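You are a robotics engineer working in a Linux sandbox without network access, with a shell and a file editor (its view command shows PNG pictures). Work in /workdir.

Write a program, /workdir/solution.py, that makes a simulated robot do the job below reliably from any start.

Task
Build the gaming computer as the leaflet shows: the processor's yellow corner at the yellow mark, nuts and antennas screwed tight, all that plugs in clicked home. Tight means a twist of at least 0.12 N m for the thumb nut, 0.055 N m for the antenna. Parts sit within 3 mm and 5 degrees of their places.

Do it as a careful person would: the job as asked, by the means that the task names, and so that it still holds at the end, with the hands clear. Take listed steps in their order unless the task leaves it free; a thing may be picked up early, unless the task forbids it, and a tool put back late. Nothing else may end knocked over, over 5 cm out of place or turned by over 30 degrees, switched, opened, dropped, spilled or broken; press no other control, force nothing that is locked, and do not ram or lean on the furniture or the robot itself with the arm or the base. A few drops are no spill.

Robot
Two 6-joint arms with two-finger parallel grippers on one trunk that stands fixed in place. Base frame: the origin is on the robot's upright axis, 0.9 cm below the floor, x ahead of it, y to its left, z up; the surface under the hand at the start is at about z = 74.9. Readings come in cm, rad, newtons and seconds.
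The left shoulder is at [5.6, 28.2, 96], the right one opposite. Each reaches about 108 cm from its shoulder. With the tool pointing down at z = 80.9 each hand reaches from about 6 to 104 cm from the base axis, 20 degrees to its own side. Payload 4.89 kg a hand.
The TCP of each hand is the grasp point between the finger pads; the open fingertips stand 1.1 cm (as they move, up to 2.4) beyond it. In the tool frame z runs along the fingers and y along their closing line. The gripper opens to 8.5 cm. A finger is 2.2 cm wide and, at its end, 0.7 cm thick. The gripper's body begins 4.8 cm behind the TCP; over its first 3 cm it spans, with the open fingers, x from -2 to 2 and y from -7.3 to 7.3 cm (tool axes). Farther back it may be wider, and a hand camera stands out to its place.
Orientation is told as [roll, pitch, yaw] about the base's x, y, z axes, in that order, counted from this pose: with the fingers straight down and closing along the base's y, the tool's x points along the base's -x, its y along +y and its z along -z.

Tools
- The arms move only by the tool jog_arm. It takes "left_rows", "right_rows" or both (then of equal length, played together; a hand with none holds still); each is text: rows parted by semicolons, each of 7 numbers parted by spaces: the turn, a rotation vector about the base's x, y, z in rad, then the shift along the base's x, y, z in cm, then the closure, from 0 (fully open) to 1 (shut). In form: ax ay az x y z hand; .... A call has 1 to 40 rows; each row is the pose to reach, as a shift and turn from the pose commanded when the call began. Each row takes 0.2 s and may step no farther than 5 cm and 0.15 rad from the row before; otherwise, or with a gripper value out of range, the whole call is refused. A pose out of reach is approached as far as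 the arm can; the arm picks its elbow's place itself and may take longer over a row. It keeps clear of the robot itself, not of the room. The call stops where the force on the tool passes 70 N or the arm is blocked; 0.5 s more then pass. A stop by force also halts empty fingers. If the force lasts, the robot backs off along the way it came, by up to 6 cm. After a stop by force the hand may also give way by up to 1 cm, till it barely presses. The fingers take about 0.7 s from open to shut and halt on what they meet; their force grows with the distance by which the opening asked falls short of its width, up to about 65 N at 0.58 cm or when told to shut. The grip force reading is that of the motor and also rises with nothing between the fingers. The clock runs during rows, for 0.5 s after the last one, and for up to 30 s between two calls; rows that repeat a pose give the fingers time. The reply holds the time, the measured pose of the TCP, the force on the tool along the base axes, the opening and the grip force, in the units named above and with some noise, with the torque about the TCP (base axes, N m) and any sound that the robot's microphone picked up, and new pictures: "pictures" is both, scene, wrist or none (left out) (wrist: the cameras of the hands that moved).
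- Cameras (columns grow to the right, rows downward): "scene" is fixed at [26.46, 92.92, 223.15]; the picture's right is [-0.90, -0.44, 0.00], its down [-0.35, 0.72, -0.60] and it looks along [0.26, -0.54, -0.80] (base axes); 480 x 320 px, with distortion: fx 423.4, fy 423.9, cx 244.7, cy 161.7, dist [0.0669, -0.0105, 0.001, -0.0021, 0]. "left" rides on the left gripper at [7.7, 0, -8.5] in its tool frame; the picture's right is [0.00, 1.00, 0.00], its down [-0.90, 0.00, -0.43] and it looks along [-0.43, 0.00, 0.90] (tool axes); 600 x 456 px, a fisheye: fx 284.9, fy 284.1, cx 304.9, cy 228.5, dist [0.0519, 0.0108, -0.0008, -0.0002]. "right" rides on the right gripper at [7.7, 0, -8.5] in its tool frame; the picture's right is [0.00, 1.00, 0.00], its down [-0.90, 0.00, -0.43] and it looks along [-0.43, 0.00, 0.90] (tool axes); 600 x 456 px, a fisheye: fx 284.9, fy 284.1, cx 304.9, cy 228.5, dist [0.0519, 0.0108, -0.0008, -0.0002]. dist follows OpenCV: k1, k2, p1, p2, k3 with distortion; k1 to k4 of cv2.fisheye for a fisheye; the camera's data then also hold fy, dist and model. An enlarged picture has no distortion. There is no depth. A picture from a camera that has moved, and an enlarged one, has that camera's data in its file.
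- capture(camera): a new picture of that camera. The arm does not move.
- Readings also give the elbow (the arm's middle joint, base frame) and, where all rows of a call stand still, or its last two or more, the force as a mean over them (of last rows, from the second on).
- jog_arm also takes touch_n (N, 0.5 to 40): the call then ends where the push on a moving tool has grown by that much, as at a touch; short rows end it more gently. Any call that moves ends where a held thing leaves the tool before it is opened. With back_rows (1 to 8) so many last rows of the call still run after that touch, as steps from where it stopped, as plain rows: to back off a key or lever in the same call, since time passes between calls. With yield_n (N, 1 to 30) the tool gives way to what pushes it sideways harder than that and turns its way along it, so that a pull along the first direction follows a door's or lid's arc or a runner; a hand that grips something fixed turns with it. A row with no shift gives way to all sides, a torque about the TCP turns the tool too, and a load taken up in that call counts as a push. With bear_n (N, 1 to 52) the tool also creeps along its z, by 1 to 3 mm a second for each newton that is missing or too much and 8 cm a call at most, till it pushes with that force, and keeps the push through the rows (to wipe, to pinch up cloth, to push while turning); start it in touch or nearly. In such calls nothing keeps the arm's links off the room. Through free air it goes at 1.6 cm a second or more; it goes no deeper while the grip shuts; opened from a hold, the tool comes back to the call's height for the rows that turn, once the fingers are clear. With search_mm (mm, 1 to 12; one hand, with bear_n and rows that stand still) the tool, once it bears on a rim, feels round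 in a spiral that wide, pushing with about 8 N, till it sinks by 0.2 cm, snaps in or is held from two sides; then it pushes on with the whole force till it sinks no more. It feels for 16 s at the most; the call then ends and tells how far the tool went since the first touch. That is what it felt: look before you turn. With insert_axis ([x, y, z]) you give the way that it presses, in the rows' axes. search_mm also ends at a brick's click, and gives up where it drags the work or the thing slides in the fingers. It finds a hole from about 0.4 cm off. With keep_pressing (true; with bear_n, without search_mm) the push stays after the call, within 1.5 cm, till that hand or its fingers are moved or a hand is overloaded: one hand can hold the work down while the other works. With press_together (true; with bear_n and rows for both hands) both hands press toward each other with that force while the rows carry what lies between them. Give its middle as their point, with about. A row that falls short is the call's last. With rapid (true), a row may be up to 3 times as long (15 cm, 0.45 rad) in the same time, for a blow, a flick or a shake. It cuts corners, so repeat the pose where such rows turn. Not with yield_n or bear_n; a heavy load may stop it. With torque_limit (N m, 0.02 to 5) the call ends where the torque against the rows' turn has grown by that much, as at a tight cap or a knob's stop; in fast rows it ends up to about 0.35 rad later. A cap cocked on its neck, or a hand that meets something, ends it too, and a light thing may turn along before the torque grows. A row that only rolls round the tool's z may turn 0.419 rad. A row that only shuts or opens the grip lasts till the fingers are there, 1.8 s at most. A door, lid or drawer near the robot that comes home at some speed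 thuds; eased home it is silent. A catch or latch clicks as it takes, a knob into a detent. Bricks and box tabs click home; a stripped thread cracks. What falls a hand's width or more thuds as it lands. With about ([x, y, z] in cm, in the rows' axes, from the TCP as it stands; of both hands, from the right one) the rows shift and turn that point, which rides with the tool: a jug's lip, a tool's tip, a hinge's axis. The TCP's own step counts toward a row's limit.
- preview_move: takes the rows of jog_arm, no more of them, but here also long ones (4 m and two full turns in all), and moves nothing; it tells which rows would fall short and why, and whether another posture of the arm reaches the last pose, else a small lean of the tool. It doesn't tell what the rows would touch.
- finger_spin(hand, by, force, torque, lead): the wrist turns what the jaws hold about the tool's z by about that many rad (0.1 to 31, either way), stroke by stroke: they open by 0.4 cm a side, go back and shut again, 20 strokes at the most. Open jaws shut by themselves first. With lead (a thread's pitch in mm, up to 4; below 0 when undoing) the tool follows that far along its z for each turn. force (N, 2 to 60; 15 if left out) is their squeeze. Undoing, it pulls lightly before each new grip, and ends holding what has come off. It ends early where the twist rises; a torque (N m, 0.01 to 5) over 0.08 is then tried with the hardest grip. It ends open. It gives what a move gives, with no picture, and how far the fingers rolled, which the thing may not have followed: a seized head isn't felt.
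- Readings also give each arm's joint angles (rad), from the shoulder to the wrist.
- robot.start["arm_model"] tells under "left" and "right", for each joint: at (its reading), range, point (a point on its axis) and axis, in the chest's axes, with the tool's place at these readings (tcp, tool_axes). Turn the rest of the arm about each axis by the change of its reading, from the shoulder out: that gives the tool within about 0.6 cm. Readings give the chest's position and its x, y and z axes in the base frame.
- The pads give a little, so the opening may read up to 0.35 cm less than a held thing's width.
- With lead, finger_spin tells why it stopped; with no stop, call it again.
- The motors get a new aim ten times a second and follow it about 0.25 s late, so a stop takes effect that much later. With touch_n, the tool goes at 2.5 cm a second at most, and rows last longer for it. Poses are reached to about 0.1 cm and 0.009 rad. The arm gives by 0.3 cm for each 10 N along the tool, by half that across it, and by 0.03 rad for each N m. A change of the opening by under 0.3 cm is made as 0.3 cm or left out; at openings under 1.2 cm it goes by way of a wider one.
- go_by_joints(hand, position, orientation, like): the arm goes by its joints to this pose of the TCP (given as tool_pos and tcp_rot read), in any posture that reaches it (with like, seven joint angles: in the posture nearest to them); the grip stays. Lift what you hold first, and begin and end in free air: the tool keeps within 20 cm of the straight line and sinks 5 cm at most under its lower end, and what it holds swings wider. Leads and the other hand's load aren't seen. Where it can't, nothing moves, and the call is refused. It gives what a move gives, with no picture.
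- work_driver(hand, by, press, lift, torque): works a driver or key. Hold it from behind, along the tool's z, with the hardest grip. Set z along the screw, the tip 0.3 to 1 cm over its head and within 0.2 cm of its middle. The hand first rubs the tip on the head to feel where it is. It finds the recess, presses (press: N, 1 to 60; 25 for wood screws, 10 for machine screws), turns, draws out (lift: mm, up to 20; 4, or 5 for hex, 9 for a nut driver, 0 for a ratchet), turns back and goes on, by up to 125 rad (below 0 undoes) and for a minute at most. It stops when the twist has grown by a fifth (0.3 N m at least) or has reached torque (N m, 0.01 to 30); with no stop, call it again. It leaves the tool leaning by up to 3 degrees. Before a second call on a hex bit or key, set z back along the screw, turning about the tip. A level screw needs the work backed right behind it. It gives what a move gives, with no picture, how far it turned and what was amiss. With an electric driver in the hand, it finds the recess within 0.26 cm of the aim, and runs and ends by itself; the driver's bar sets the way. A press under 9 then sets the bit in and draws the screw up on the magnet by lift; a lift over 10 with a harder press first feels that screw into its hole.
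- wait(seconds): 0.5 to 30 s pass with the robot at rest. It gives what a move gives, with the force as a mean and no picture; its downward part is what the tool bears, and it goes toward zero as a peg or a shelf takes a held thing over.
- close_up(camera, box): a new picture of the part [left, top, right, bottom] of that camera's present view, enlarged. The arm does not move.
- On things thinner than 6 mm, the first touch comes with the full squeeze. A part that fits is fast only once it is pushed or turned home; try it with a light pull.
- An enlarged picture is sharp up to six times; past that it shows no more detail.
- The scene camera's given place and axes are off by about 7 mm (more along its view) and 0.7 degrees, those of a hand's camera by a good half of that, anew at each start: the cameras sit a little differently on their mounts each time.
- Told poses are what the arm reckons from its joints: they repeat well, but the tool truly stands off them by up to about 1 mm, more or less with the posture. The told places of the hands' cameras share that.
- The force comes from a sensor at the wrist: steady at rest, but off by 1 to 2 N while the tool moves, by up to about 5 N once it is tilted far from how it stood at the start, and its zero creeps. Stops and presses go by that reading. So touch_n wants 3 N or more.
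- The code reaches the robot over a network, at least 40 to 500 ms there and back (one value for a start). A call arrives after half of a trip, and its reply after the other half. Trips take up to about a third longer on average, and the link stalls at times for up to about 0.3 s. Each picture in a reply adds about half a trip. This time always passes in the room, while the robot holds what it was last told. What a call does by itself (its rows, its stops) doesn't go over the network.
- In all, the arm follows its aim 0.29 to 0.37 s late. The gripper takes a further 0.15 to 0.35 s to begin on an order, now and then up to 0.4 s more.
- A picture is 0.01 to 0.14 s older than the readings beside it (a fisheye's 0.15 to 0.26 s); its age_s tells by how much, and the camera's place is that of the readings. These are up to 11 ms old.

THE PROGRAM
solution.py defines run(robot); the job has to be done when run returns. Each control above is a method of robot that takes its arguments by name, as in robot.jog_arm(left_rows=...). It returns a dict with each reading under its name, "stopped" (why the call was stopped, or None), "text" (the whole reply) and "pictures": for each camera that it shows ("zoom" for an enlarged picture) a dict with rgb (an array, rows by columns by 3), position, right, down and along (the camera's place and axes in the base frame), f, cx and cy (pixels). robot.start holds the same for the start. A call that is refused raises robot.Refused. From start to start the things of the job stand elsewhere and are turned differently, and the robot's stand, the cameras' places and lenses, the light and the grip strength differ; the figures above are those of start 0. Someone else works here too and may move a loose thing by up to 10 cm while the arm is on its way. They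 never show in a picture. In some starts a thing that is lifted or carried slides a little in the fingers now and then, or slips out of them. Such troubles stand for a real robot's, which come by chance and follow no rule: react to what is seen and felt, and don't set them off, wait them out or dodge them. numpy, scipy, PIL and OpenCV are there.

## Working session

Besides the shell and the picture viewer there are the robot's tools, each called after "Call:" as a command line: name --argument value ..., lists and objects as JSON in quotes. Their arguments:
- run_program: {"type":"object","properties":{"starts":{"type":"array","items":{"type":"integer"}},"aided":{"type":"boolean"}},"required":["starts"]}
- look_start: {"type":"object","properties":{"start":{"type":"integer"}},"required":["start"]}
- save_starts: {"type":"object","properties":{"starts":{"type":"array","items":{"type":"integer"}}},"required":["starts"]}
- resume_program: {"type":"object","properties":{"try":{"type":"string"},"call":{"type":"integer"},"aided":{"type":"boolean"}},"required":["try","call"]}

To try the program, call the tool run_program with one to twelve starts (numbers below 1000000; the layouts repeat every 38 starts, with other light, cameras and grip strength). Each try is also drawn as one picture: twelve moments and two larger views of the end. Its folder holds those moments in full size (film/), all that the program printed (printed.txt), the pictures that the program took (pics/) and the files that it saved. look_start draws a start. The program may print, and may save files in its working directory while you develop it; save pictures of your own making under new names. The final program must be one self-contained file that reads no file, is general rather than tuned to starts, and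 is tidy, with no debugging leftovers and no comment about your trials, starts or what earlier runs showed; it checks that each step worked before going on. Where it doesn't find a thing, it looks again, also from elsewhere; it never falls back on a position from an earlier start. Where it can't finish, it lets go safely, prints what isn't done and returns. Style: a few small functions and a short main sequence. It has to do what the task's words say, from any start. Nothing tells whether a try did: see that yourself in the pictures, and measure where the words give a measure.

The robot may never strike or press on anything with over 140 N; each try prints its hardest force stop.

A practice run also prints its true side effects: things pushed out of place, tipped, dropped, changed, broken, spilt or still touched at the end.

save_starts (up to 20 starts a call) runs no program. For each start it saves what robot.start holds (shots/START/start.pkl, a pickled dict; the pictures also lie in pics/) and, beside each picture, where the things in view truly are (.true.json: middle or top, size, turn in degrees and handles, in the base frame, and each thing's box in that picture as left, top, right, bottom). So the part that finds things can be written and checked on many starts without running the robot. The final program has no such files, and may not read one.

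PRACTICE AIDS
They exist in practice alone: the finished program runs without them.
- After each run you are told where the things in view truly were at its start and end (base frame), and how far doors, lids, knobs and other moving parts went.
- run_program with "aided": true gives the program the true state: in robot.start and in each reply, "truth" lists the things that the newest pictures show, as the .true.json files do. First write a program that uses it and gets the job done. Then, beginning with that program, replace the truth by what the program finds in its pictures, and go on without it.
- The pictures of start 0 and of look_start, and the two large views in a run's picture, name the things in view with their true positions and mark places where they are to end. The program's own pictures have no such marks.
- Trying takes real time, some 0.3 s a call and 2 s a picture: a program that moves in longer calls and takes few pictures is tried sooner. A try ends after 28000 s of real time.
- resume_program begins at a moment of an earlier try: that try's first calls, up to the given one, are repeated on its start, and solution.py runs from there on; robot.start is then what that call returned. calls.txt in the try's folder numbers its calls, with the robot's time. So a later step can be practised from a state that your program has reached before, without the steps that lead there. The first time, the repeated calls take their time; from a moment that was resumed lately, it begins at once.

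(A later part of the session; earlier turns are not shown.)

```bash
cd /workdir; V=1 python dev/brief.py runs/028_start124 runs/028_start131 runs/028_start119 | cut -c1-420; grep -c leant runs/028_*/log.txt
```

```text
## runs/028_start124
proce 24: L-mount-1. p5 h-.05 p9 h-.05 p1 h-.04 o[.02 .04 .01]
coole 48: L-mount-1. p3 h1.18 p9 h-.01 p1 h-0. o[.1 .03 0.]
nut 72: L-mount-1. p4 h.72 p9 h.4 p1 h.4 o[.07 .37 0.] 1 1 2 0 2 1 1 1 0 0 2 1 5 26 26 o[.01 .03 0.]
nut 164: L-mount-1. p5 h.4 p9 h.4 p1 h.4 o[.05 .34 0.] -1 0 -2 0 0 0 1 1 0 0 2 12 26 26 o[.01 .04 .01]
fan 252: L-mount-1. p5 h-.03 p22 SNAP h-.16 p1 h-.16
fan 274: L-mount-1. p6 h.14 p6 h.05 p22 SNAP h-.05 p1 h-.04
sink 297: L-mount-1. p5 h.29 p5 h.1 p22 h.09 p37 h.07 p52 SNAP h-.04 p1 h-.04
stick 322: R-mount-.97 A(1.04 1.06) p4 h.5 p4 SNAP h.06 p1 h.06
stick 348: R-mount-1. A(1.02 1.05) p4 h.43 p4 SNAP h.02 p1 h.03
modul 373: R-mount-.97 p4 h.81 p4 h.73 p22 h.37 p37 SNAP h-.06 p1 h-.06
card 397: R-mount-1. p4 h.75 p4 h.72 p22 h.44 p37 h.31 p52 SNAP h-.12 p1 h-.11
card 422: S88 S102 o[50.27 -.09 3.07] R-drag S91 S102 o[50.24 -.01 3.07] R-pull p6 p6 S100 S97 o[43.04 -.1 2.93] R-hand_0. L-mount-.99 p6 h.82 p6 h.15 p22 h.13 p37 SNAP h.05 p1 h.05 R-drag
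drive 514: R-mount-1. p3 h1.29 p22 SNAP h-.09 p1 h-.09
drive 539: R-mount-1. p3 h1.09 p22 SNAP h-.09 p1 h-.08
drive 561: R-mount-1. p4 h1.15 p22 SNAP h-.06 p1 h-.06
key 583: R-mount-.99 p4 h.74 p4 h.63 p22 h.24 p37 SNAP h-.01 p1 h-.01
anten 607: L-mount-1. p5 h.32 p9 h.33 p1 h.34 o[.04 .23 0.] 0 0 2 0 2 15 15 o[.02 .04 0.]
anten 668: L-mount-1. A(.87 .93) p5 h.29 p9 h.29 p1 h.29 o[.03 .22 .01] 1 0 1 0 3 15 15 o[.02 .06 0.] 1858s
## runs/028_start131
proce 24: L-mount-.99 p4 h.14… p9 h.14 p1 h.14 o[.04 .07 0.]
coole 49: L-mount-.99 **60in the fingers; L-mount-.98 p3 h1.69 p3 h.31 p9 h.31 p1 h.31 o[.08 .02 0.]
nut 77: L-mount-.97 A(.64 .37) p5 h.46 p9 h.46 p1 h.46 o[.08 .38 0.] 1 0 -1 2 0 4 0 3 0 -1 4 0 0 -2 0 1 1 0 -4 0 0 6 26 26 o[.01 -.01 0.]
nut 208: L-mount-1. A(.93 .86) p4 h.66 p9 h.51 p1 h.51 o[.05 .35 0.] 0 0 1 1… 1 1 2 0 0 26 26 o[.02 .02 0.]
fan 299: L-mount-.97 p4 h.07… p22 h.05 p37 SNAP h-.03 p1 h-.03
fan 323: L-mount-.99 p4 h.02… p22 h-.01 p37 SNAP h-.11 p1 h-.1
sink 347: L-mount-1. p4 h.05 p22 h.04 p37 h.02 p52 SNAP h-.05 p1 h-.05
stick 371: R-mount-1. A(1.01 1.03) p5 h.38 p5 h.12 p22 SNAP h.01 p1 h.01
stick 398: R-mount-.99 A(.99 .99) p5 h.16 p22 SNAP h-.03 p1 h-.04
modul 423: R-mount-1. p5 h.75 p5 h.64 p22 h.54 p37 h.33 p52 SNAP h-.09 p1 h-.08
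card 448: R-mount-.99 p6 h.64 p6 h.47 p22 h.43 p37 SNAP h-.09 p1 h-.09
card 472: S93 S115 o[48.7 -.11 2.4] R-drag S98 o[48.68 -.06 2.4] R-pull p7 p7 S90 S111 o[45.85 -.06 2.4] R-shove S89 S105 o[45.71 -.09 2.74] R-hand_0. L-mount-1. A(.82 .83) p4 h.12 p22 h.1 p37 h.08 p52 SNAP h-.02 p1 h-.02 R-drag
drive 584: R-mount-1. p5 h1.6 p5 h.55 p22 SNAP h-.01 p1 h-.01
drive 610: R-mount-1. p5 h1.52 p5 h.46 p22 SNAP h-.01 p1 h0.
drive 633: R-mount-.99 p4 h1.16 p22 SNAP h-.03 p1 h-.03
key 655: R-mount-1. p6 h.63 p6 SNAP h.06 p1 h.06
anten 677: L-mount-.92 p4 h.23 p9 h.23 p1 h.23 o[.05 .32 .02] -1 15 1…5 o[.12 .06 .02]
anten 730: L-mount-.99 p4 h.46 p9 h.46 p1 h.46 o[.12 .09 .02] 0 -3 2 -1 0 2 6 15 15 o[.05 .07 .01] 2049s
## runs/028_start119
proce 24: L-mount-.99 p5 h.06 p5 h.03 p9 h.02 p1 h.03 o[.06 .09 .01]
coole 49: L-mount-.92 p3 h1.37 p3 h-.01 p9 h-.01 p1 h-0. o[.07 .01 0.]
nut 74: L-mount-.92 p5 h1. p5 h.33 p9 h.33 p1 h.33 o[.06 .33 0.] 1 0 0 0 -5 -2 2 -5 -3 0 5 1 -1 -1 0 0 0… -1 6 9 3 8 0 -3 -2 0 1 3 7 11 8 8 11 13 12 16 13 26 15 26 26 o[.04 -.03 0.]
nut 284: L-mount-1. p6 h.88 p9 h.33 p1 h.33 o[.01 .28 .01] 0 -3 1 0 0 1 1 1 -2 6 10 8 2 -2 2 26 26 o[.02 -0. .01]
fan 386: L-mount-.97 p6 h.08 p6 h.01 p22 SNAP h-.11 p1 h-.11
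fan 410: L-mount-.92 p6 h.26 p6 SNAP h-.04 p1 h-.04
sink 432: L-mount-.99 p6 h.04 p22 h.01 p37 h-.41 p1 h-.38 o[.03 .07 .01] p20 p36 p52 p1 o[.06 .14 .02] L-mount-.97 A(.84 .61) p6 h.1 p6 h-.04 p22 h-.06 p37 h-.26 p1 h-.22 o[.06 .04 .02] p20 p36 p52 p1 o[.05 .1 .02] L-mount-.97 A(.81 .62) p6 h.07 p22 h0. p37 h-.29 p1 h-.27 o[.15 .02 .01] p20 p36 p52 p1 o[.1 -.23 .03] L-mount-.97 A(.81 .81) p6 h.16 p6 h.01 p22 h-.02 p37 h-.33 p1 h-.3 o[.06 .06 .01] p20 p36 p52 p1 o[.03
stick 669: R-mount-.99 A(.97 1.04) p5 h.14 p22 SNAP h.01 p1 h.01
stick 695: R-mount-1. A(.97 1.05) p5 h.12 p22 SNAP h0. p1 h0.
modul 721: R-mount-1. p6 h.84 p6 h.66 p22 h.43 p37 SNAP h-.39 p1 h-.37
card 745: R-mount-.99 p6 h.59 p6 h.4 p22 SNAP h-.02 p1 h-.02
card 768: S74 S74 o[34.3 -1.49 1.64] R-mount-.79 A(.53 .54) p4 h.83 p4 h.15 p22 h.07 p37 SNAP h-.23 p1 h-.12
drive 806: R-mount-1. p5 h1.62 p5 h.41 p22 SNAP h-.05 p1 h-.05
drive 829: R-mount-1. p6 h1.58 p6 h.32 p22 SNAP h-.08 p1 h-.08
drive 852: R-mount-1. p6 h1.52 p6 h.3 p22 SNAP h-.13 p1 h-.12
key 875: R-mount-1. p6 h.6 p6 h.4 p22 SNAP h-.01 p1 h-.01
anten 898: L-mount-.87 p6 h.83 p6 h.18 p9 h.18 p1 h.19 o[.09 .2 .01] 2 0 -4 -1 0 1 1 1 6 -1 3 6 8 3 0 15 15 o[.14 .11 .02]
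anten 1001: L-mount-.92 p6 h.75 p6 h.31 p9 h.31 p1 h.31 o[.11 .16 .01] 0 3 2 1 1 -3 2 -1 -2 15 15 o[.14 .17 .03] 2444s
runs/028_start116/log.txt:0
runs/028_start118/log.txt:0
runs/028_start119/log.txt:0
runs/028_start121/log.txt:0
runs/028_start124/log.txt:0
runs/028_start125/log.txt:0
runs/028_start128/log.txt:0
runs/028_start129/log.txt:0
runs/028_start131/log.txt:0
runs/028_start133/log.txt:0
runs/028_start136/log.txt:0
runs/028_start137/log.txt:0
```

```bash
cd /workdir && grep -n -i "70 N\|passed\|overload\|backed" runs/028_start124/log.txt | cut -c1-400; ls runs/028_start131 | grep -v jpg; for r in runs/028_*; do echo $r $(V=1 python dev/brief.py $r | grep -E "antenna|nut" | sed -E 's/.* ([0-9-]+…? [0-9-]+…? [0-9-]+…?) o\[[^]]*\]( [0-9]+s)?$/\1 |/' | tr '\n' ' '); done
```

```text
504:393 1001s r 6 bear_n=37 [71.53 1.66 80.59] F [.3 -.2 2.6] Mz .07 w 5.43 88.9 row 3 (right hand): the force on the tool passed its limit at 70 N (the readings are from after the stop) {'heard': 'snap', 'tops so far': '1, the hardest at 70 N'} stops so far: 1, the hardest at 70 N
506:394 1003s r 6 bear_n=1.5 [71.56 1.67 80.59] F [-5.2 -2.2 2.2] Mz .03 w 5.43 88.4 {'tops so far': '1, the hardest at 70 N'} stops so far: 1, the hardest at 70 N
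508:395 1005s r 2 [71.56 1.67 80.6] F [.3 .1 .3] Mz .04 w 6.15 .0 {'tops so far': '1, the hardest at 70 N'} stops so far: 1, the hardest at 70 N
509:396 1007s r 5 [71.8 1.78 83.12] F [-.3 .3 -.2] Mz .0 w 6.15 .0 {'tops so far': '1, the hardest at 70 N'} stops so far: 1, the hardest at 70 N
511:397 1008s r 2 [71.77 1.76 84.58] F [-.1 .5 -.2] Mz -.01 w 6.15 .1 {'tops so far': '1, the hardest at 70 N'} stops so far: 1, the hardest at 70 N
516:398 1012s r 15 [80.62 -33.81 88.86] F [-.2 1. -.4] Mz .03 w 6.15 .0 {'tops so far': '1, the hardest at 70 N'} stops so far: 1, the hardest at 70 N
519:400 1015s r 4 [80.48 -33.88 84.37] F [-.1 .1 -.4] Mz .02 w 6.15 .1 {'tops so far': '1, the hardest at 70 N'} stops so far: 1, the hardest at 70 N
521:402 1016s r 2 [80.54 -33.89 82.81] F [-.2 .7 -.6] Mz .01 w 6.15 .1 {'tops so far': '1, the hardest at 70 N'} stops so far: 1, the hardest at 70 N
522:403 1019s r 8 touch_n=4 [80.54 -33.87 80.34] F [-.6 .2 -.7] Mz .01 w 6.15 .0 {'tops so far': '1, the hardest at 70 N'} stops so far: 1, the hardest at 70 N
523:404 1021s r 2 [80.54 -33.87 80.37] F [-.7 .3 2.1] Mz .01 w 5.52 88.4 {'tops so far': '1, the hardest at 70 N'} stops so far: 1, the hardest at 70 N
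524:405 1024s r 7 [80.54 -33.89 83.3] F [-.2 .3 -1.1] Mz .01 w 5.52 88.7 {'tops so far': '1, the hardest at 70 N'} stops so far: 1, the hardest at 70 N
525:406 1028s r 17 [69.13 .58 91.89] F [-.7 0. -.6] Mz .03 w 5.52 88.6 {'tops so far': '1, the hardest at 70 N'} stops so far: 1, the hardest at 70 N
528:409 1031s r 4 [69.07 .59 84.3] F [-.4 .2 -.8] Mz .02 w 5.52 88.3 {'tops so far': '1, the hardest at 70 N'} stops so far: 1, the hardest at 70 N
531:412 1034s r 3 [69.05 .49 83.64] F [-.2 .8 -.7] Mz .01 w 5.52 88.3 {'tops so far': '1, the hardest at 70 N'} stops so far: 1, the hardest at 70 N
532:413 1035s r 2 [69.08 .59 83.22] F [-.2 .5 -.8] Mz .01 w 5.52 88.0 {'tops so far': '1, the hardest at 70 N'} stops so far: 1, the hardest at 70 N
533:414 1037s r 6 bear_n=4.2 [69.06 .55 82.79] F [1. -.6 2.1] Mz -.02 w 5.52 89.0 {'tops so far': '1, the hardest at 70 N'} stops so far: 1, the hardest at 70 N
535:415 1045s r 36 bear_n=4.2 [69.04 .56 82.76] F [.6 -.4 4.5] Mz -.03 w 5.52 88.3 {'tops so far': '1, the hardest at 70 N'} stops so far: 1, the hardest at 70 N
537:416 1047s r 6 bear_n=22 [69.01 .55 82.48] F [-3.1 -.8 19.7] Mz .0 w 5.52 88.4 {'tops so far': '1, the hardest at 70 N'} stops so far: 1, the hardest at 70 N
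539:417 1049s r 6 bear_n=37 [69.02 .55 82.35] F [-4.4 -3.3 37.1] Mz .0 w 5.52 89.1 {'tops so far': '1, the hardest at 70 N'} stops so far: 1, the hardest at 70 N
541:418 1051s r 6 bear_n=52 [69.05 .5 81.92] F [-5.1 -6.3 52.4] Mz .04 w 5.52 88.9 {'heard': 'snap', 'tops so far': '1, the hardest at 70 N'} stops so far: 1, the hardest at 70 N
543:419 1053s r 6 bear_n=1.5 [69.09 .52 81.93] F [1. -1. 2.] Mz .01 w 5.52 88.5 {'tops so far': '1, the hardest at 70 N'} stops so far: 1, the hardest at 70 N
545:420 1055s r 2 [68.99 .59 81.77] F [-.3 .2 -.1] Mz .02 w 6.27 .3 {'tops so far': '1, the hardest at 70 N'} stops so far: 1, the hardest at 70 N
547:421 1057s r 5 [68.98 .55 84.61] F [-.8 .2 -.8] Mz -.01 w 6.27 .1 {'tops so far': '1, the hardest at 70 N'} stops so far: 1, the hardest at 70 N
549:422 1058s r 2 [68.99 .55 86.06] F [-.3 .4 -1.] Mz -.01 w 6.27 .1 {'tops so far': '1, the hardest at 70 N'} stops so far: 1, the hardest at 70 N
553:423 1062s r 15 [86.32 -44.51 103.11] F [-.8 .2 -1.9] Mz -.04 w 6.27 .1 {'tops so far': '1, the hardest at 70 N'} stops so far: 1, the hardest at 70 N
555:424 1064s r 2 [86.33 -44.49 103.11] F [-.9 0. -1.8] Mz -.05 w 8.52 .0 {'tops so far': '1, the hardest at 70 N'} stops so far: 1, the hardest at 70 N
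556:426 1074s r 37 [87.54 -27.76 102.38] F [-.4 .2 -.7] Mz .02 w 8.52 .1 {'tops so far': '1, the hardest at 70 N'} stops so far: 1, the hardest at 70 N
557:428 1078s r 18 [88.01 -10.69 100.46] F [.6 .4 .4] Mz -.05 w 8.52 .2 {'tops so far': '1, the hardest at 70 N'} stops so far: 1, the hardest at 70 N
559:430 1100s r 9 [101.86 -26.72 88.06] F [.3 1. -.3] Mz -.02 w 8.52 .1 {'tops so far': '1, the hardest at 70 N'} stops so far: 1, the hardest at 70 N
560:432 1104s r 14 [102.31 -24.8 88.56] F [-.4 0. -.9] Mz .02 w 8.52 .0 {'tops so far': '1, the hardest at 70 N'} stops so far: 1, the hardest at 70 N
565:434 1119s r 11 [79.45 -17.68 89.43] F [-.1 0. -.7] Mz .01 w 2.28 .2 {'tops so far': '1, the hardest at 70 N'} stops so far: 1, the hardest at 70 N
567:436 1122s r 4 [79.44 -17.7 81.05] F [-.8 .1 -.4] Mz .01 w 2.28 .1 {'tops so far': '1, the hardest at 70 N'} stops so far: 1, the hardest at 70 N
568:437 1124s r 9 touch_n=4 [79.47 -17.7 78.05] F [-.2 .1 -.6] Mz .03 w 2.28 .4 {'tops so far': '1, the hardest at 70 N'} stops so far: 1, the hardest at 70 N
569:438 1126s r 2 [79.47 -17.68 78.07] F [-.9 .9 -.8] Mz -.06 w 1.53 90.6 {'tops so far': '1, the hardest at 70 N'} stops so far: 1, the hardest at 70 N
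570:439 1129s r 6 touch_n=15 [75.08 -18.29 78.05] F [3.6 .6 -1.1] Mz .3 w 1.53 90.7 {'tops so far': '1, the hardest at 70 N'} stops so far: 1, the hardest at 70 N
571:440 1131s r 2 [75. -18.29 78.04] F [.1 -.5 -.6] Mz .01 w 2.25 .3 {'tops so far': '1, the hardest at 70 N'} stops so far: 1, the hardest at 70 N
572:441 1132s r 4 [74.98 -18.3 82.02] F [-.4 -.3 -.8] Mz .0 w 2.25 .0 {'tops so far': '1, the hardest at 70 N'} stops so far: 1, the hardest at 70 N
574:442 1137s r 19 [83.01 -44.9 103.45] F [-1.3 -.6 -1.8] Mz -.08 w 2.25 .0 {'tops so far': '1, the hardest at 70 N'} stops so far: 1, the hardest at 70 N
575:443 1139s r 2 [83.01 -44.9 103.45] F [-1. -.6 -2.] Mz -.05 w 8.49 .1 {'tops so far': '1, the hardest at 70 N'} stops so far: 1, the hardest at 70 N
577:445 1148s r 33 [97.41 -33.29 100.66] F [-.5 -.1 -.7] Mz .02 w 8.49 .0 {'tops so far': '1, the hardest at 70 N'} stops so far: 1, the hardest at 70 N
578:447 1152s r 13 [94.92 -15.42 100.5] F [1.1 .6 .5] Mz -.06 w 8.49 .1 {'tops so far': '1, the hardest at 70 N'} stops so far: 1, the hardest at 70 N
580:449 1175s r 14 [97.38 -21.09 85.66] F [.6 .6 .4] Mz -.02 w 8.49 .1 {'tops so far': '1, the hardest at 70 N'} stops so far: 1, the hardest at 70 N
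581:451 1183s r 33 [102.02 -24.43 88.36] F [0. .1 -.8] Mz .05 w 8.49 .1 {'tops so far': '1, the hardest at 70 N'} stops so far: 1, the hardest at 70 N
586:453 1199s r 11 [105.01 -23.52 89.48] F [.1 .1 -.3] Mz .04 w .0 71.5 {'tops so far': '1, the hardest at 70 N'} stops so far: 1, the hardest at 70 N
588:455 1201s r 4 [105.01 -23.52 83.28] F [.1 .5 .1] Mz .02 w .0 71.4 {'tops so far': '1, the hardest at 70 N'} stops so far: 1, the hardest at 70 N
589:456 1204s r 9 touch_n=4 [104.99 -23.56 80.25] F [.4 -.1 .5] Mz .08 w .0 71.5 {'tops so far': '1, the hardest at 70 N'} stops so far: 1, the hardest at 70 N
590:457 1207s r 27 touch_n=3 [104.98 -23.46 80.03] F [.3 1. 1.5] Mz .01 w .0 76.9 row 10 (right hand): touch {'tops so far': '1, the hardest at 70 N'} stops so far: 1, the hardest at 70 N
591:458 1209s r 6 bear_n=6.5 [104.97 -23.46 80.03] F [-1.3 .4 6.1] Mz .03 w .0 80.7 {'tops so far': '1, the hardest at 70 N'} stops so far: 1, the hardest at 70 N
592:459 1211s r 6 bear_n=6.5 [97.6 -20.88 80.04] F [3.7 -.3 5.2] Mz -.01 w .0 71.6 {'tops so far': '1, the hardest at 70 N'} stops so far: 1, the hardest at 70 N
593:460 1213s r 6 [97.43 -20.83 81.11] F [0. .1 -.2] Mz .04 w .0 71.6 {'tops so far': '1, the hardest at 70 N'} stops so far: 1, the hardest at 70 N
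595:461 1215s r 4 [97.43 -20.82 85.04] F [-.1 .7 .1] Mz .0 w .0 71.6 {'tops so far': '1, the hardest at 70 N'} stops so far: 1, the hardest at 70 N
598:463 1222s r 29 [94.08 -34.53 99.86] F [-.2 .2 -1.5] Mz .03 w .0 71.9 {'tops so far': '1, the hardest at 70 N'} stops so far: 1, the hardest at 70 N
599:464 1224s r 2 [94.08 -34.53 99.85] F [-.4 .4 -1.5] Mz .0 w 8.52 .0 {'tops so far': '1, the hardest at 70 N'} stops so far: 1, the hardest at 70 N
600:466 1228s r 11 [90.13 -10.58 100.46] F [.5 0. -.2] Mz -.01 w 8.52 .0 {'tops so far': '1, the hardest at 70 N'} stops so far: 1, the hardest at 70 N
602:468 1250s r 15 [94.61 -20.61 88.35] F [.2 .3 .3] Mz .01 w 8.52 .1 {'tops so far': '1, the hardest at 70 N'} stops so far: 1, the hardest at 70 N
603:470 1255s r 16 [97.2 -24.94 88.23] F [-.9 .5 -1.2] Mz -.01 w 8.52 .0 {'tops so far': '1, the hardest at 70 N'} stops so far: 1, the hardest at 70 N
608:472 1266s r 21 [97.7 -24.41 88.55] F [-1.1 -.5 -1.8] Mz -.08 w 7.71 .1 {'tops so far': '1, the hardest at 70 N'} stops so far: 1, the hardest at 70 N
610:474 1268s r 4 [98.29 -24.48 80.98] F [-.6 0. -1.4] Mz -.02 w 7.71 .0 {'tops so far': '1, the hardest at 70 N'} stops so far: 1, the hardest at 70 N
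612:476 1270s r 2 [98.29 -24.47 79.44] F [-1.3 -.3 -1.6] Mz -.09 w 7.71 .0 {'tops so far': '1, the hardest at 70 N'} stops so far: 1, the hardest at 70 N
613:477 1272s r 5 touch_n=4 [98.3 -24.47 78.15] F [-.9 -.7 -1.5] Mz -.06 w 7.71 .1 {'tops so far': '1, the hardest at 70 N'} stops so far: 1, the hardest at 70 N
614:478 1274s r 2 [98.28 -24.48 78.2] F [1.4 -.3 -1.2] Mz .03 w 6.96 87.7 {'tops so far': '1, the hardest at 70 N'} stops so far: 1, the hardest at 70 N
615:479 1277s r 7 [98.3 -24.45 81.1] F [-.6 -.4 -4.6] Mz -.04 w 6.96 88.4 {'tops so far': '1, the hardest at 70 N'} stops so far: 1, the hardest at 70 N
616:480 1283s r 27 [66.22 12.23 92.32] F [1.7 .2 -1.7] Mz .15 w 6.96 87.8 {'tops so far': '1, the hardest at 70 N'} stops so far: 1, the hardest at 70 N
618:482 1287s l 15 [71.47 19.11 101.] F [.1 -1. .7] Mz -.02 w 3.12 .0 {'tops so far': '1, the hardest at 70 N'} stops so far: 1, the hardest at 70 N
620:484 1289s l 2 [71.4 18.67 100.03] F [.2 -1.9 .4] Mz -.03 w 3.12 .0 {'tops so far': '1, the hardest at 70 N'} stops so far: 1, the hardest at 70 N
622:485 1293s l 17 touch_n=4 [70.46 16.82 94.45] F [.5 -1.7 .3] Mz -.05 w 3.12 .1 {'tops so far': '1, the hardest at 70 N'} stops so far: 1, the hardest at 70 N
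623:486 1295s l 2 [70.46 16.83 94.43] F [.2 -.4 .6] Mz -.28 w 2.43 90.7 {'tops so far': '1, the hardest at 70 N'} stops so far: 1, the hardest at 70 N
624:487 1297s r 2 [66.27 12.22 92.3] F [2. -.1 .3] Mz .21 w 7.68 .0 {'tops so far': '1, the hardest at 70 N'} stops so far: 1, the hardest at 70 N
625:488 1299s r 9 [59.77 9.79 93.42] F [2.1 .1 -.5] Mz .19 w 7.68 .0 {'tops so far': '1, the hardest at 70 N'} stops so far: 1, the hardest at 70 N
627:489 1305s r 23 [41.98 -51.99 111.96] F [-.2 -.1 -1.] Mz .01 w 7.68 .1 {'tops so far': '1, the hardest at 70 N'} stops so far: 1, the hardest at 70 N
628:490 1310s l 21 [66.19 9.41 93.84] F [.3 .4 .7] Mz .01 w 2.4 90.6 {'tops so far': '1, the hardest at 70 N'} stops so far: 1, the hardest at 70 N
632:493 1313s l 4 [66.17 9.43 86.21] F [-.4 -.3 1.] Mz .02 w 2.4 90.8 {'tops so far': '1, the hardest at 70 N'} stops so far: 1, the hardest at 70 N
636:496 1316s l 3 [66.07 9.44 85.5] F [.1 -.4 1.5] Mz .04 w 2.4 90.6 {'tops so far': '1, the hardest at 70 N'} stops so far: 1, the hardest at 70 N
637:497 1317s l 2 [66.07 9.46 85.17] F [-.4 0. 1.8] Mz .02 w 2.4 91.1 {'tops so far': '1, the hardest at 70 N'} stops so far: 1, the hardest at 70 N
638:498 1319s l 6 bear_n=6.8 [66.09 9.47 84.81] F [-.8 -1.9 4.8] Mz .05 w 2.4 91.0 {'tops so far': '1, the hardest at 70 N'} stops so far: 1, the hardest at 70 N
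640:499 1327s l 36 bear_n=6.8 [66.17 9.44 84.12] F [.3 1.7 7.4] Mz .0 w 2.4 90.8 {'tops so far': '1, the hardest at 70 N'} stops so far: 1, the hardest at 70 N
642:500 1329s l 6 bear_n=22 [66.17 9.44 84.1] F [-1.4 1.4 21.5] Mz .03 w 2.4 91.1 {'tops so far': '1, the hardest at 70 N'} stops so far: 1, the hardest at 70 N
644:501 1331s l 6 bear_n=37 [66.16 9.48 84.02] F [-1.2 2.9 35.4] Mz -.08 w 2.4 90.9 {'heard': 'snap', 'tops so far': '1, the hardest at 70 N'} stops so far: 1, the hardest at 70 N
646:502 1333s l 6 bear_n=1.5 [66.16 9.48 84.02] F [2.5 2.2 1.4] Mz .06 w 2.4 90.9 {'tops so far': '1, the hardest at 70 N'} stops so far: 1, the hardest at 70 N
648:503 1335s l 2 [66.07 9.49 83.98] F [-.3 -.7 1.3] Mz .01 w 3.12 .0 {'tops so far': '1, the hardest at 70 N'} stops so far: 1, the hardest at 70 N
649:504 1337s l 5 [66.08 9.49 87.14] F [-.2 -.7 .7] Mz -.01 w 3.12 .1 {'tops so far': '1, the hardest at 70 N'} stops so far: 1, the hardest at 70 N
650:505 1338s l 2 [66.04 9.51 88.64] F [-.2 -.3 .2] Mz .01 w 3.12 .0 {'tops so far': '1, the hardest at 70 N'} stops so far: 1, the hardest at 70 N
653:506 1346s l 18 [41.98 51.96 111.94] F [.4 -1.5 .5] Mz .01 w 3.12 .2 {'tops so far': '1, the hardest at 70 N'} stops so far: 1, the hardest at 70 N
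654:507 1350s r 17 [75.01 -18.24 89.42] F [-.6 0. -.9] Mz .02 w 2.28 .0 {'tops so far': '1, the hardest at 70 N'} stops so far: 1, the hardest at 70 N
656:509 1353s r 4 [75.06 -18.35 80.96] F [-.4 0. -.4] Mz .02 w 2.28 .1 {'tops so far': '1, the hardest at 70 N'} stops so far: 1, the hardest at 70 N
657:510 1355s r 9 touch_n=4 [75.07 -18.34 78.02] F [-.2 0. -1.] Mz .02 w 2.28 .0 {'tops so far': '1, the hardest at 70 N'} stops so far: 1, the hardest at 70 N
658:511 1357s r 2 [75.09 -18.31 78.02] F [-2.1 1.4 -1.2] Mz -.09 w 1.53 90.9 {'tops so far': '1, the hardest at 70 N'} stops so far: 1, the hardest at 70 N
659:512 1360s r 6 touch_n=15 [79.3 -17.82 78.01] F [-4.8 1.2 .7] Mz -.48 w 1.53 90.9 {'tops so far': '1, the hardest at 70 N'} stops so far: 1, the hardest at 70 N
660:513 1362s r 2 [79.36 -17.82 78.] F [-.6 0. -1.4] Mz .01 w 2.25 .1 {'tops so far': '1, the hardest at 70 N'} stops so far: 1, the hardest at 70 N
661:514 1364s r 4 [79.36 -17.85 82.01] F [-.7 .3 -1.1] Mz .0 w 2.25 .2 {'tops so far': '1, the hardest at 70 N'} stops so far: 1, the hardest at 70 N
664:515 1368s r 19 [84.46 -45.04 103.01] F [-.9 -.1 -1.4] Mz -.03 w 2.25 .3 {'tops so far': '1, the hardest at 70 N'} stops so far: 1, the hardest at 70 N
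665:516 1371s r 2 [84.46 -45.05 102.99] F [-.8 -.6 -1.8] Mz -.04 w 8.52 .1 {'tops so far': '1, the hardest at 70 N'} stops so far: 1, the hardest at 70 N
668:518 1376s r 15 [84.24 -32.72 91.57] F [-.8 -.3 -1.1] Mz .01 w 7.92 .1 {'tops so far': '1, the hardest at 70 N'} stops so far: 1, the hardest at 70 N
670:520 1378s r 3 [84.33 -32.72 88.99] F [-.5 -.4 -.9] Mz .01 w 7.92 .0 {'tops so far': '1, the hardest at 70 N'} stops so far: 1, the hardest at 70 N
672:522 1380s r 2 [84.34 -32.71 87.35] F [-.3 -.1 -.9] Mz .03 w 7.92 .0 {'tops so far': '1, the hardest at 70 N'} stops so far: 1, the hardest at 70 N
673:523 1382s r 9 touch_n=4 [84.33 -32.7 84.53] F [-.7 .3 -1.] Mz .02 w 7.92 .2 {'tops so far': '1, the hardest at 70 N'} stops so far: 1, the hardest at 70 N
674:524 1384s r 2 [84.33 -32.7 84.57] F [-.6 .3 -.9] Mz .01 w 7.17 86.0 {'tops so far': '1, the hardest at 70 N'} stops so far: 1, the hardest at 70 N
< truncated lines 98-169 >
810:625 1557s l 6 bear_n=5.3 [80.89 22.83 87.6] F [.5 -.9 3.1] Mz .02 w 1.29 90.8 {'tops so far': '1, the hardest at 70 N'} stops so far: 1, the hardest at 70 N
812:626 1559s l 6 bear_n=9 [80.89 22.83 87.61] F [-.9 -.9 8.8] Mz .01 w 1.29 90.9 {'tops so far': '1, the hardest at 70 N'} stops so far: 1, the hardest at 70 N
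814:627 1561s l 6 bear_n=1.5 [80.88 22.82 87.62] F [1.3 -1.2 .7] Mz .01 w 1.29 90.5 {'tops so far': '1, the hardest at 70 N'} stops so far: 1, the hardest at 70 N
816:628 1562s l 2 [80.87 22.82 87.52] F [.7 -1.3 .3] Mz .01 w 2.01 .1 {'tops so far': '1, the hardest at 70 N'} stops so far: 1, the hardest at 70 N
817:629 1564s l 5 [80.89 22.81 90.75] F [.9 -1.4 -.5] Mz -.02 w 2.01 .0 {'tops so far': '1, the hardest at 70 N'} stops so far: 1, the hardest at 70 N
818:630 1565s l 2 [80.87 22.81 92.23] F [.1 -1.5 .2] Mz -.01 w 2.01 .2 {'tops so far': '1, the hardest at 70 N'} stops so far: 1, the hardest at 70 N
823:633 1573s l 26 [80.85 22.78 94.47] F [.4 -.7 1.3] Mz .02 w 2.01 .2 {'tops so far': '1, the hardest at 70 N'} stops so far: 1, the hardest at 70 N
825:635 1575s l 3 [80.82 22.8 90.44] F [-.1 -.7 1.4] Mz .02 w 2.01 .1 {'tops so far': '1, the hardest at 70 N'} stops so far: 1, the hardest at 70 N
826:636 1578s l 9 touch_n=4 [80.82 22.78 87.42] F [-.3 -1.4 1.1] Mz .01 w 2.01 .2 {'tops so far': '1, the hardest at 70 N'} stops so far: 1, the hardest at 70 N
827:637 1580s l 2 [80.85 22.78 87.43] F [0. -1.3 1.1] Mz .02 w 1.29 28.7 {'tops so far': '1, the hardest at 70 N'} stops so far: 1, the hardest at 70 N
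828:638 1587s l 31 torque_limit=.15800000000000003 [80.86 22.77 87.37] F [.6 -1.5 .9] Mz .02 w 1.29 29.3 {'tops so far': '1, the hardest at 70 N'} stops so far: 1, the hardest at 70 N
829:639 1588s l 2 [80.86 22.77 87.37] F [.3 -1.1 .8] Mz .02 w 1.95 .1 {'tops so far': '1, the hardest at 70 N'} stops so far: 1, the hardest at 70 N
830:640 1595s l 31 [80.87 22.84 87.49] F [0. -.9 .2] Mz .0 w 1.95 .1 {'tops so far': '1, the hardest at 70 N'} stops so far: 1, the hardest at 70 N
832:641 1597s l 2 [80.87 22.84 87.5] F [-.1 -.8 2.7] Mz .01 w 1.29 36.0 {'tops so far': '1, the hardest at 70 N'} stops so far: 1, the hardest at 70 N
833:642 1604s l 31 torque_limit=.15800000000000003 [80.86 22.75 87.46] F [2.9 -3.7 3.1] Mz .01 w 1.29 36.0 {'tops so far': '1, the hardest at 70 N'} stops so far: 1, the hardest at 70 N
834:643 1606s l 2 [80.87 22.75 87.47] F [.7 -1.1 .7] Mz .02 w 2.04 .1 {'tops so far': '1, the hardest at 70 N'} stops so far: 1, the hardest at 70 N
835:644 1613s l 31 [80.84 22.8 87.47] F [.4 -.9 .1] Mz .0 w 2.04 .0 {'tops so far': '1, the hardest at 70 N'} stops so far: 1, the hardest at 70 N
837:645 1615s l 2 [80.86 22.8 87.48] F [1.8 -1. .2] Mz .0 w 1.29 23.8 {'tops so far': '1, the hardest at 70 N'} stops so far: 1, the hardest at 70 N
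838:646 1622s l 31 torque_limit=.15800000000000003 [80.86 22.76 87.43] F [.8 -3.7 3.2] Mz .02 w 1.29 24.4 {'tops so far': '1, the hardest at 70 N'} stops so far: 1, the hardest at 70 N
839:647 1624s l 2 [80.84 22.83 87.39] F [.4 -1. .6] Mz .0 w 1.95 .1 {'tops so far': '1, the hardest at 70 N'} stops so far: 1, the hardest at 70 N
840:648 1630s l 31 [80.83 22.83 87.44] F [.4 -1.1 .4] Mz .0 w 1.95 .2 {'tops so far': '1, the hardest at 70 N'} stops so far: 1, the hardest at 70 N
842:649 1632s l 2 [80.88 22.79 87.45] F [.3 -.9 .9] Mz -.01 w 1.29 36.8 {'tops so far': '1, the hardest at 70 N'} stops so far: 1, the hardest at 70 N
843:650 1639s l 31 torque_limit=.15800000000000003 [80.86 22.74 87.39] F [.4 -4.2 1.] Mz .0 w 1.29 36.4 {'tops so far': '1, the hardest at 70 N'} stops so far: 1, the hardest at 70 N
844:651 1641s l 2 [80.86 22.85 87.38] F [-.1 -1.2 .9] Mz .0 w 2.04 .2 {'tops so far': '1, the hardest at 70 N'} stops so far: 1, the hardest at 70 N
845:652 1648s l 31 [80.85 22.83 87.44] F [.6 -1.4 .2] Mz -.01 w 2.04 .0 {'tops so far': '1, the hardest at 70 N'} stops so far: 1, the hardest at 70 N
847:653 1650s l 2 [80.84 22.83 87.44] F [.7 -1.2 .4] Mz .01 w 1.29 37.2 {'tops so far': '1, the hardest at 70 N'} stops so far: 1, the hardest at 70 N
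848:654 1657s l 31 torque_limit=.15800000000000003 [80.88 22.74 87.4] F [.4 -3.7 1.3] Mz .04 w 1.29 37.3 {'tops so far': '1, the hardest at 70 N'} stops so far: 1, the hardest at 70 N
849:655 1658s l 2 [80.86 22.84 87.38] F [.1 -1. .8] Mz .01 w 2.04 .1 {'tops so far': '1, the hardest at 70 N'} stops so far: 1, the hardest at 70 N
850:656 1665s l 31 [80.84 22.83 87.43] F [.2 -.6 0.] Mz .01 w 2.04 .1 {'tops so far': '1, the hardest at 70 N'} stops so far: 1, the hardest at 70 N
852:657 1667s l 2 [80.83 22.83 87.44] F [.4 -1.2 .5] Mz .0 w 1.29 31.5 {'tops so far': '1, the hardest at 70 N'} stops so far: 1, the hardest at 70 N
853:658 1669s l 31 torque_limit=.15800000000000003 [80.86 22.83 87.44] F [.6 -1.4 1.1] Mz -.05 w 1.29 32.3 row 5 (left hand): the torque grew by the amount asked {'tops so far': '1, the hardest at 70 N'} stops so far: 1, the hardest at 70 N
854:659 1670s l 2 [80.86 22.83 87.44] F [.6 -1.4 -.1] Mz .02 w 2.04 .0 {'tops so far': '1, the hardest at 70 N'} stops so far: 1, the hardest at 70 N
855:660 1672s l 4 [80.88 22.83 87.51] F [-.1 -1.4 .3] Mz .0 w 2.04 .4 {'tops so far': '1, the hardest at 70 N'} stops so far: 1, the hardest at 70 N
857:661 1674s l 2 [80.87 22.83 87.5] F [-.7 -1.6 .3] Mz .0 w 1.29 23.7 {'tops so far': '1, the hardest at 70 N'} stops so far: 1, the hardest at 70 N
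858:662 1675s l 31 torque_limit=.15800000000000003 [80.88 22.84 87.5] F [.4 -.9 .9] Mz -.06 w 1.29 36.0 row 4 (left hand): the torque grew by the amount asked {'tops so far': '1, the hardest at 70 N'} stops so far: 1, the hardest at 70 N
859:663 1677s l 2 [80.88 22.84 87.5] F [.6 -1.7 .6] Mz .03 w 2.04 .0 {'tops so far': '1, the hardest at 70 N'} stops so far: 1, the hardest at 70 N
860:664 1678s l 3 [80.88 22.83 87.5] F [.8 -.9 .3] Mz .0 w 2.04 .1 {'tops so far': '1, the hardest at 70 N'} stops so far: 1, the hardest at 70 N
862:665 1680s l 6 [80.83 22.83 90.83] F [.6 -1.6 -.1] Mz -.02 w 2.04 .6 {'tops so far': '1, the hardest at 70 N'} stops so far: 1, the hardest at 70 N
863:666 1682s l 2 [80.81 22.84 92.29] F [.1 -1.4 -.3] Mz -.01 w 2.04 .1 {'tops so far': '1, the hardest at 70 N'} stops so far: 1, the hardest at 70 N
870:669 1689s l 27 [80.18 49.11 91.03] F [.2 -.9 1.4] Mz -.01 w 2.04 .0 {'tops so far': '1, the hardest at 70 N'} stops so far: 1, the hardest at 70 N
872:671 1691s l 3 [80.08 49.12 88.72] F [-.1 -1.1 .7] Mz .02 w 2.04 .1 {'tops so far': '1, the hardest at 70 N'} stops so far: 1, the hardest at 70 N
874:673 1693s l 2 [80.14 49.11 87.14] F [.2 -.8 .8] Mz .0 w 2.04 .2 {'tops so far': '1, the hardest at 70 N'} stops so far: 1, the hardest at 70 N
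875:674 1696s l 9 touch_n=4 [80.13 49.12 84.04] F [.2 -1.1 1.4] Mz .02 w 2.04 .0 {'tops so far': '1, the hardest at 70 N'} stops so far: 1, the hardest at 70 N
876:675 1698s l 2 [80.13 49.12 84.06] F [.1 -1. 1.5] Mz .02 w 1.29 90.5 {'tops so far': '1, the hardest at 70 N'} stops so far: 1, the hardest at 70 N
877:676 1700s l 7 [80.14 49.09 87.04] F [.2 -.5 -.3] Mz -.01 w 1.29 90.8 {'tops so far': '1, the hardest at 70 N'} stops so far: 1, the hardest at 70 N
878:677 1703s l 10 [70.5 19.75 95.72] F [0. -.3 -.1] Mz .0 w 1.29 90.8 {'tops so far': '1, the hardest at 70 N'} stops so far: 1, the hardest at 70 N
881:680 1710s r 26 [53.86 16.83 95.41] F [1.3 .1 -.1] Mz .12 w 8.52 .1 {'tops so far': '1, the hardest at 70 N'} stops so far: 1, the hardest at 70 N
882:682 1718s r 34 [42. -51.97 111.98] F [-1.2 -.1 -1.3] Mz .02 w 8.52 .1 {'tops so far': '1, the hardest at 70 N'} stops so far: 1, the hardest at 70 N
885:683 1722s l 4 [70.49 19.78 89.83] F [-.4 -.8 .2] Mz .03 w 1.29 91.1 {'tops so far': '1, the hardest at 70 N'} stops so far: 1, the hardest at 70 N
888:686 1724s l 3 [70.51 19.79 89.13] F [.3 -.9 .4] Mz .01 w 1.29 90.5 {'tops so far': '1, the hardest at 70 N'} stops so far: 1, the hardest at 70 N
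889:687 1726s l 2 [70.49 19.69 88.75] F [.5 -.7 .5] Mz .01 w 1.29 90.5 {'tops so far': '1, the hardest at 70 N'} stops so far: 1, the hardest at 70 N
890:688 1728s l 6 bear_n=5.5 [70.48 19.71 87.63] F [-.9 .8 .8] Mz .01 w 1.29 91.4 {'tops so far': '1, the hardest at 70 N'} stops so far: 1, the hardest at 70 N
892:689 1730s l 6 bear_n=9 [70.48 19.72 87.63] F [-1.9 .3 8.7] Mz .02 w 1.29 90.9 {'tops so far': '1, the hardest at 70 N'} stops so far: 1, the hardest at 70 N
894:690 1732s l 6 bear_n=1.5 [70.48 19.72 87.63] F [-.1 -.4 .6] Mz .01 w 1.29 90.0 {'tops so far': '1, the hardest at 70 N'} stops so far: 1, the hardest at 70 N
896:691 1734s l 2 [70.48 19.72 87.63] F [0. -.7 .6] Mz .03 w 2.01 .0 {'tops so far': '1, the hardest at 70 N'} stops so far: 1, the hardest at 70 N
897:692 1735s l 5 [70.49 19.71 90.62] F [.7 -.6 .1] Mz -.01 w 2.01 .1 {'tops so far': '1, the hardest at 70 N'} stops so far: 1, the hardest at 70 N
898:693 1737s l 2 [70.46 19.69 92.1] F [.1 -1. -.1] Mz .0 w 2.01 .1 {'tops so far': '1, the hardest at 70 N'} stops so far: 1, the hardest at 70 N
903:696 1744s l 26 [70.56 19.67 94.42] F [-.3 -.6 .9] Mz .01 w 2.01 .0 {'tops so far': '1, the hardest at 70 N'} stops so far: 1, the hardest at 70 N
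905:698 1746s l 3 [70.46 19.67 90.48] F [0. -1.3 1.1] Mz .02 w 2.01 .6 {'tops so far': '1, the hardest at 70 N'} stops so far: 1, the hardest at 70 N
906:699 1749s l 9 touch_n=4 [70.48 19.66 87.51] F [.1 -.3 .5] Mz .01 w 2.01 .5 {'tops so far': '1, the hardest at 70 N'} stops so far: 1, the hardest at 70 N
907:700 1751s l 2 [70.48 19.66 87.51] F [.4 -.6 .7] Mz .01 w 1.29 29.9 {'tops so far': '1, the hardest at 70 N'} stops so far: 1, the hardest at 70 N
908:701 1758s l 31 torque_limit=.15800000000000003 [70.51 19.76 87.45] F [.8 1.5 3.6] Mz .02 w 1.29 29.5 {'tops so far': '1, the hardest at 70 N'} stops so far: 1, the hardest at 70 N
909:702 1760s l 2 [70.5 19.75 87.38] F [.9 -1.7 .7] Mz .01 w 1.95 .1 {'tops so far': '1, the hardest at 70 N'} stops so far: 1, the hardest at 70 N
910:703 1767s l 31 [70.47 19.72 87.45] F [.4 -.8 .4] Mz .01 w 1.95 .3 {'tops so far': '1, the hardest at 70 N'} stops so far: 1, the hardest at 70 N
912:704 1768s l 2 [70.48 19.72 87.45] F [.1 -.9 .6] Mz .02 w 1.29 36.9 {'tops so far': '1, the hardest at 70 N'} stops so far: 1, the hardest at 70 N
913:705 1776s l 31 torque_limit=.15800000000000003 [70.49 19.72 87.4] F [.7 -.9 .6] Mz .0 w 1.29 37.0 {'tops so far': '1, the hardest at 70 N'} stops so far: 1, the hardest at 70 N
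914:706 1777s l 2 [70.49 19.72 87.4] F [.5 -.9 .6] Mz .0 w 2.04 .2 {'tops so far': '1, the hardest at 70 N'} stops so far: 1, the hardest at 70 N
915:707 1784s l 31 [70.47 19.69 87.49] F [.7 -.9 .4] Mz .01 w 2.04 .4 {'tops so far': '1, the hardest at 70 N'} stops so far: 1, the hardest at 70 N
917:708 1786s l 2 [70.48 19.68 87.49] F [.7 -.7 .3] Mz .03 w 1.29 31.1 {'tops so far': '1, the hardest at 70 N'} stops so far: 1, the hardest at 70 N
918:709 1793s l 31 torque_limit=.15800000000000003 [70.5 19.75 87.44] F [.4 -.8 3.] Mz .02 w 1.29 31.1 {'tops so far': '1, the hardest at 70 N'} stops so far: 1, the hardest at 70 N
919:710 1795s l 2 [70.48 19.77 87.4] F [.8 -1.2 .7] Mz .01 w 2.04 .0 {'tops so far': '1, the hardest at 70 N'} stops so far: 1, the hardest at 70 N
920:711 1802s l 31 [70.44 19.74 87.45] F [.5 -.4 .2] Mz .0 w 2.04 .1 {'tops so far': '1, the hardest at 70 N'} stops so far: 1, the hardest at 70 N
922:712 1804s l 2 [70.47 19.71 87.44] F [.8 -.7 0.] Mz .0 w 1.29 24.1 {'tops so far': '1, the hardest at 70 N'} stops so far: 1, the hardest at 70 N
923:713 1811s l 31 torque_limit=.15800000000000003 [70.47 19.7 87.4] F [.4 -1.1 .5] Mz .02 w 1.29 24.7 {'tops so far': '1, the hardest at 70 N'} stops so far: 1, the hardest at 70 N
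924:714 1812s l 2 [70.47 19.7 87.4] F [.1 -1. .4] Mz .02 w 1.95 .2 {'tops so far': '1, the hardest at 70 N'} stops so far: 1, the hardest at 70 N
925:715 1819s l 31 [70.43 19.69 87.45] F [.6 -.7 .6] Mz .02 w 1.95 .1 {'tops so far': '1, the hardest at 70 N'} stops so far: 1, the hardest at 70 N
927:716 1821s l 2 [70.46 19.69 87.45] F [1. -.7 .7] Mz .01 w 1.29 36.5 {'tops so far': '1, the hardest at 70 N'} stops so far: 1, the hardest at 70 N
928:717 1828s l 31 torque_limit=.15800000000000003 [70.47 19.74 87.4] F [1. -.7 -.1] Mz .04 w 1.29 35.4 {'tops so far': '1, the hardest at 70 N'} stops so far: 1, the hardest at 70 N
929:718 1830s l 2 [70.47 19.74 87.4] F [.5 -.8 -.2] Mz .01 w 2.04 .3 {'tops so far': '1, the hardest at 70 N'} stops so far: 1, the hardest at 70 N
930:719 1837s l 31 [70.44 19.71 87.45] F [.7 -.7 .5] Mz .02 w 2.04 .2 {'tops so far': '1, the hardest at 70 N'} stops so far: 1, the hardest at 70 N
932:720 1838s l 2 [70.46 19.71 87.46] F [1.6 -.8 .5] Mz .07 w 1.29 26.0 {'tops so far': '1, the hardest at 70 N'} stops so far: 1, the hardest at 70 N
933:721 1840s l 31 torque_limit=.15800000000000003 [70.46 19.71 87.44] F [.9 -.5 0.] Mz -.06 w 1.29 25.6 row 6 (left hand): the torque grew by the amount asked {'tops so far': '1, the hardest at 70 N'} stops so far: 1, the hardest at 70 N
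934:722 1842s l 2 [70.46 19.7 87.44] F [.4 -1.3 -.2] Mz .02 w 2.04 .2 {'tops so far': '1, the hardest at 70 N'} stops so far: 1, the hardest at 70 N
935:723 1843s l 5 [70.45 19.7 87.44] F [-.1 -.9 .5] Mz .01 w 2.04 .0 {'tops so far': '1, the hardest at 70 N'} stops so far: 1, the hardest at 70 N
937:724 1845s l 2 [70.46 19.7 87.44] F [.1 -.9 .5] Mz .02 w 1.29 36.8 {'tops so far': '1, the hardest at 70 N'} stops so far: 1, the hardest at 70 N
938:725 1847s l 31 torque_limit=.15800000000000003 [70.46 19.7 87.44] F [1.1 -.4 .5] Mz -.05 w 1.29 36.5 row 3 (left hand): the torque grew by the amount asked {'tops so far': '1, the hardest at 70 N'} stops so far: 1, the hardest at 70 N
939:726 1848s l 2 [70.46 19.69 87.44] F [.9 -.5 .7] Mz .02 w 2.04 .1 {'tops so far': '1, the hardest at 70 N'} stops so far: 1, the hardest at 70 N
940:727 1850s l 3 [70.46 19.69 87.44] F [.7 -.8 -.1] Mz .02 w 2.04 .1 {'tops so far': '1, the hardest at 70 N'} stops so far: 1, the hardest at 70 N
942:728 1852s l 6 [70.49 19.73 90.83] F [.6 -1. -.1] Mz .02 w 2.04 .9 {'tops so far': '1, the hardest at 70 N'} stops so far: 1, the hardest at 70 N
943:729 1853s l 2 [70.48 19.74 92.31] F [.9 -.8 -.2] Mz .01 w 2.04 .1 {'tops so far': '1, the hardest at 70 N'} stops so far: 1, the hardest at 70 N
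947:732 1858s l 16 [42.01 52. 112.02] F [.6 -.7 -.3] Mz .01 w 2.04 .0 {'tops so far': '1, the hardest at 70 N'} stops so far: 1, the hardest at 70 N
calls.txt
cases.pkl
film
film.png
log.txt
miss.txt
pics
printed.txt
snaps.pkl
solution.py
runs/028_start116 6 26 26 | 8 26 26 |
runs/028_start118 2 26 26 | 2 26 26 |
runs/028_start119 15 26 26 | 2 26 26 |
runs/028_start121 10 26 26 | 10 26 26 |
runs/028_start124 5 26 26 | 12 26 26 |
runs/028_start125 10 26 26 | 4 26 26 |
runs/028_start128 3 26 26 | 8 26 26 |
runs/028_start129 -1 26 26 | 0 26 26 |
runs/028_start131 6 26 26 | 0 26 26 |
runs/028_start133 4 26 26 | 1 26 26 |
runs/028_start136 1 26 26 | 7 26 26 |
runs/028_start137 0 26 26 | 8 26 26 |
```

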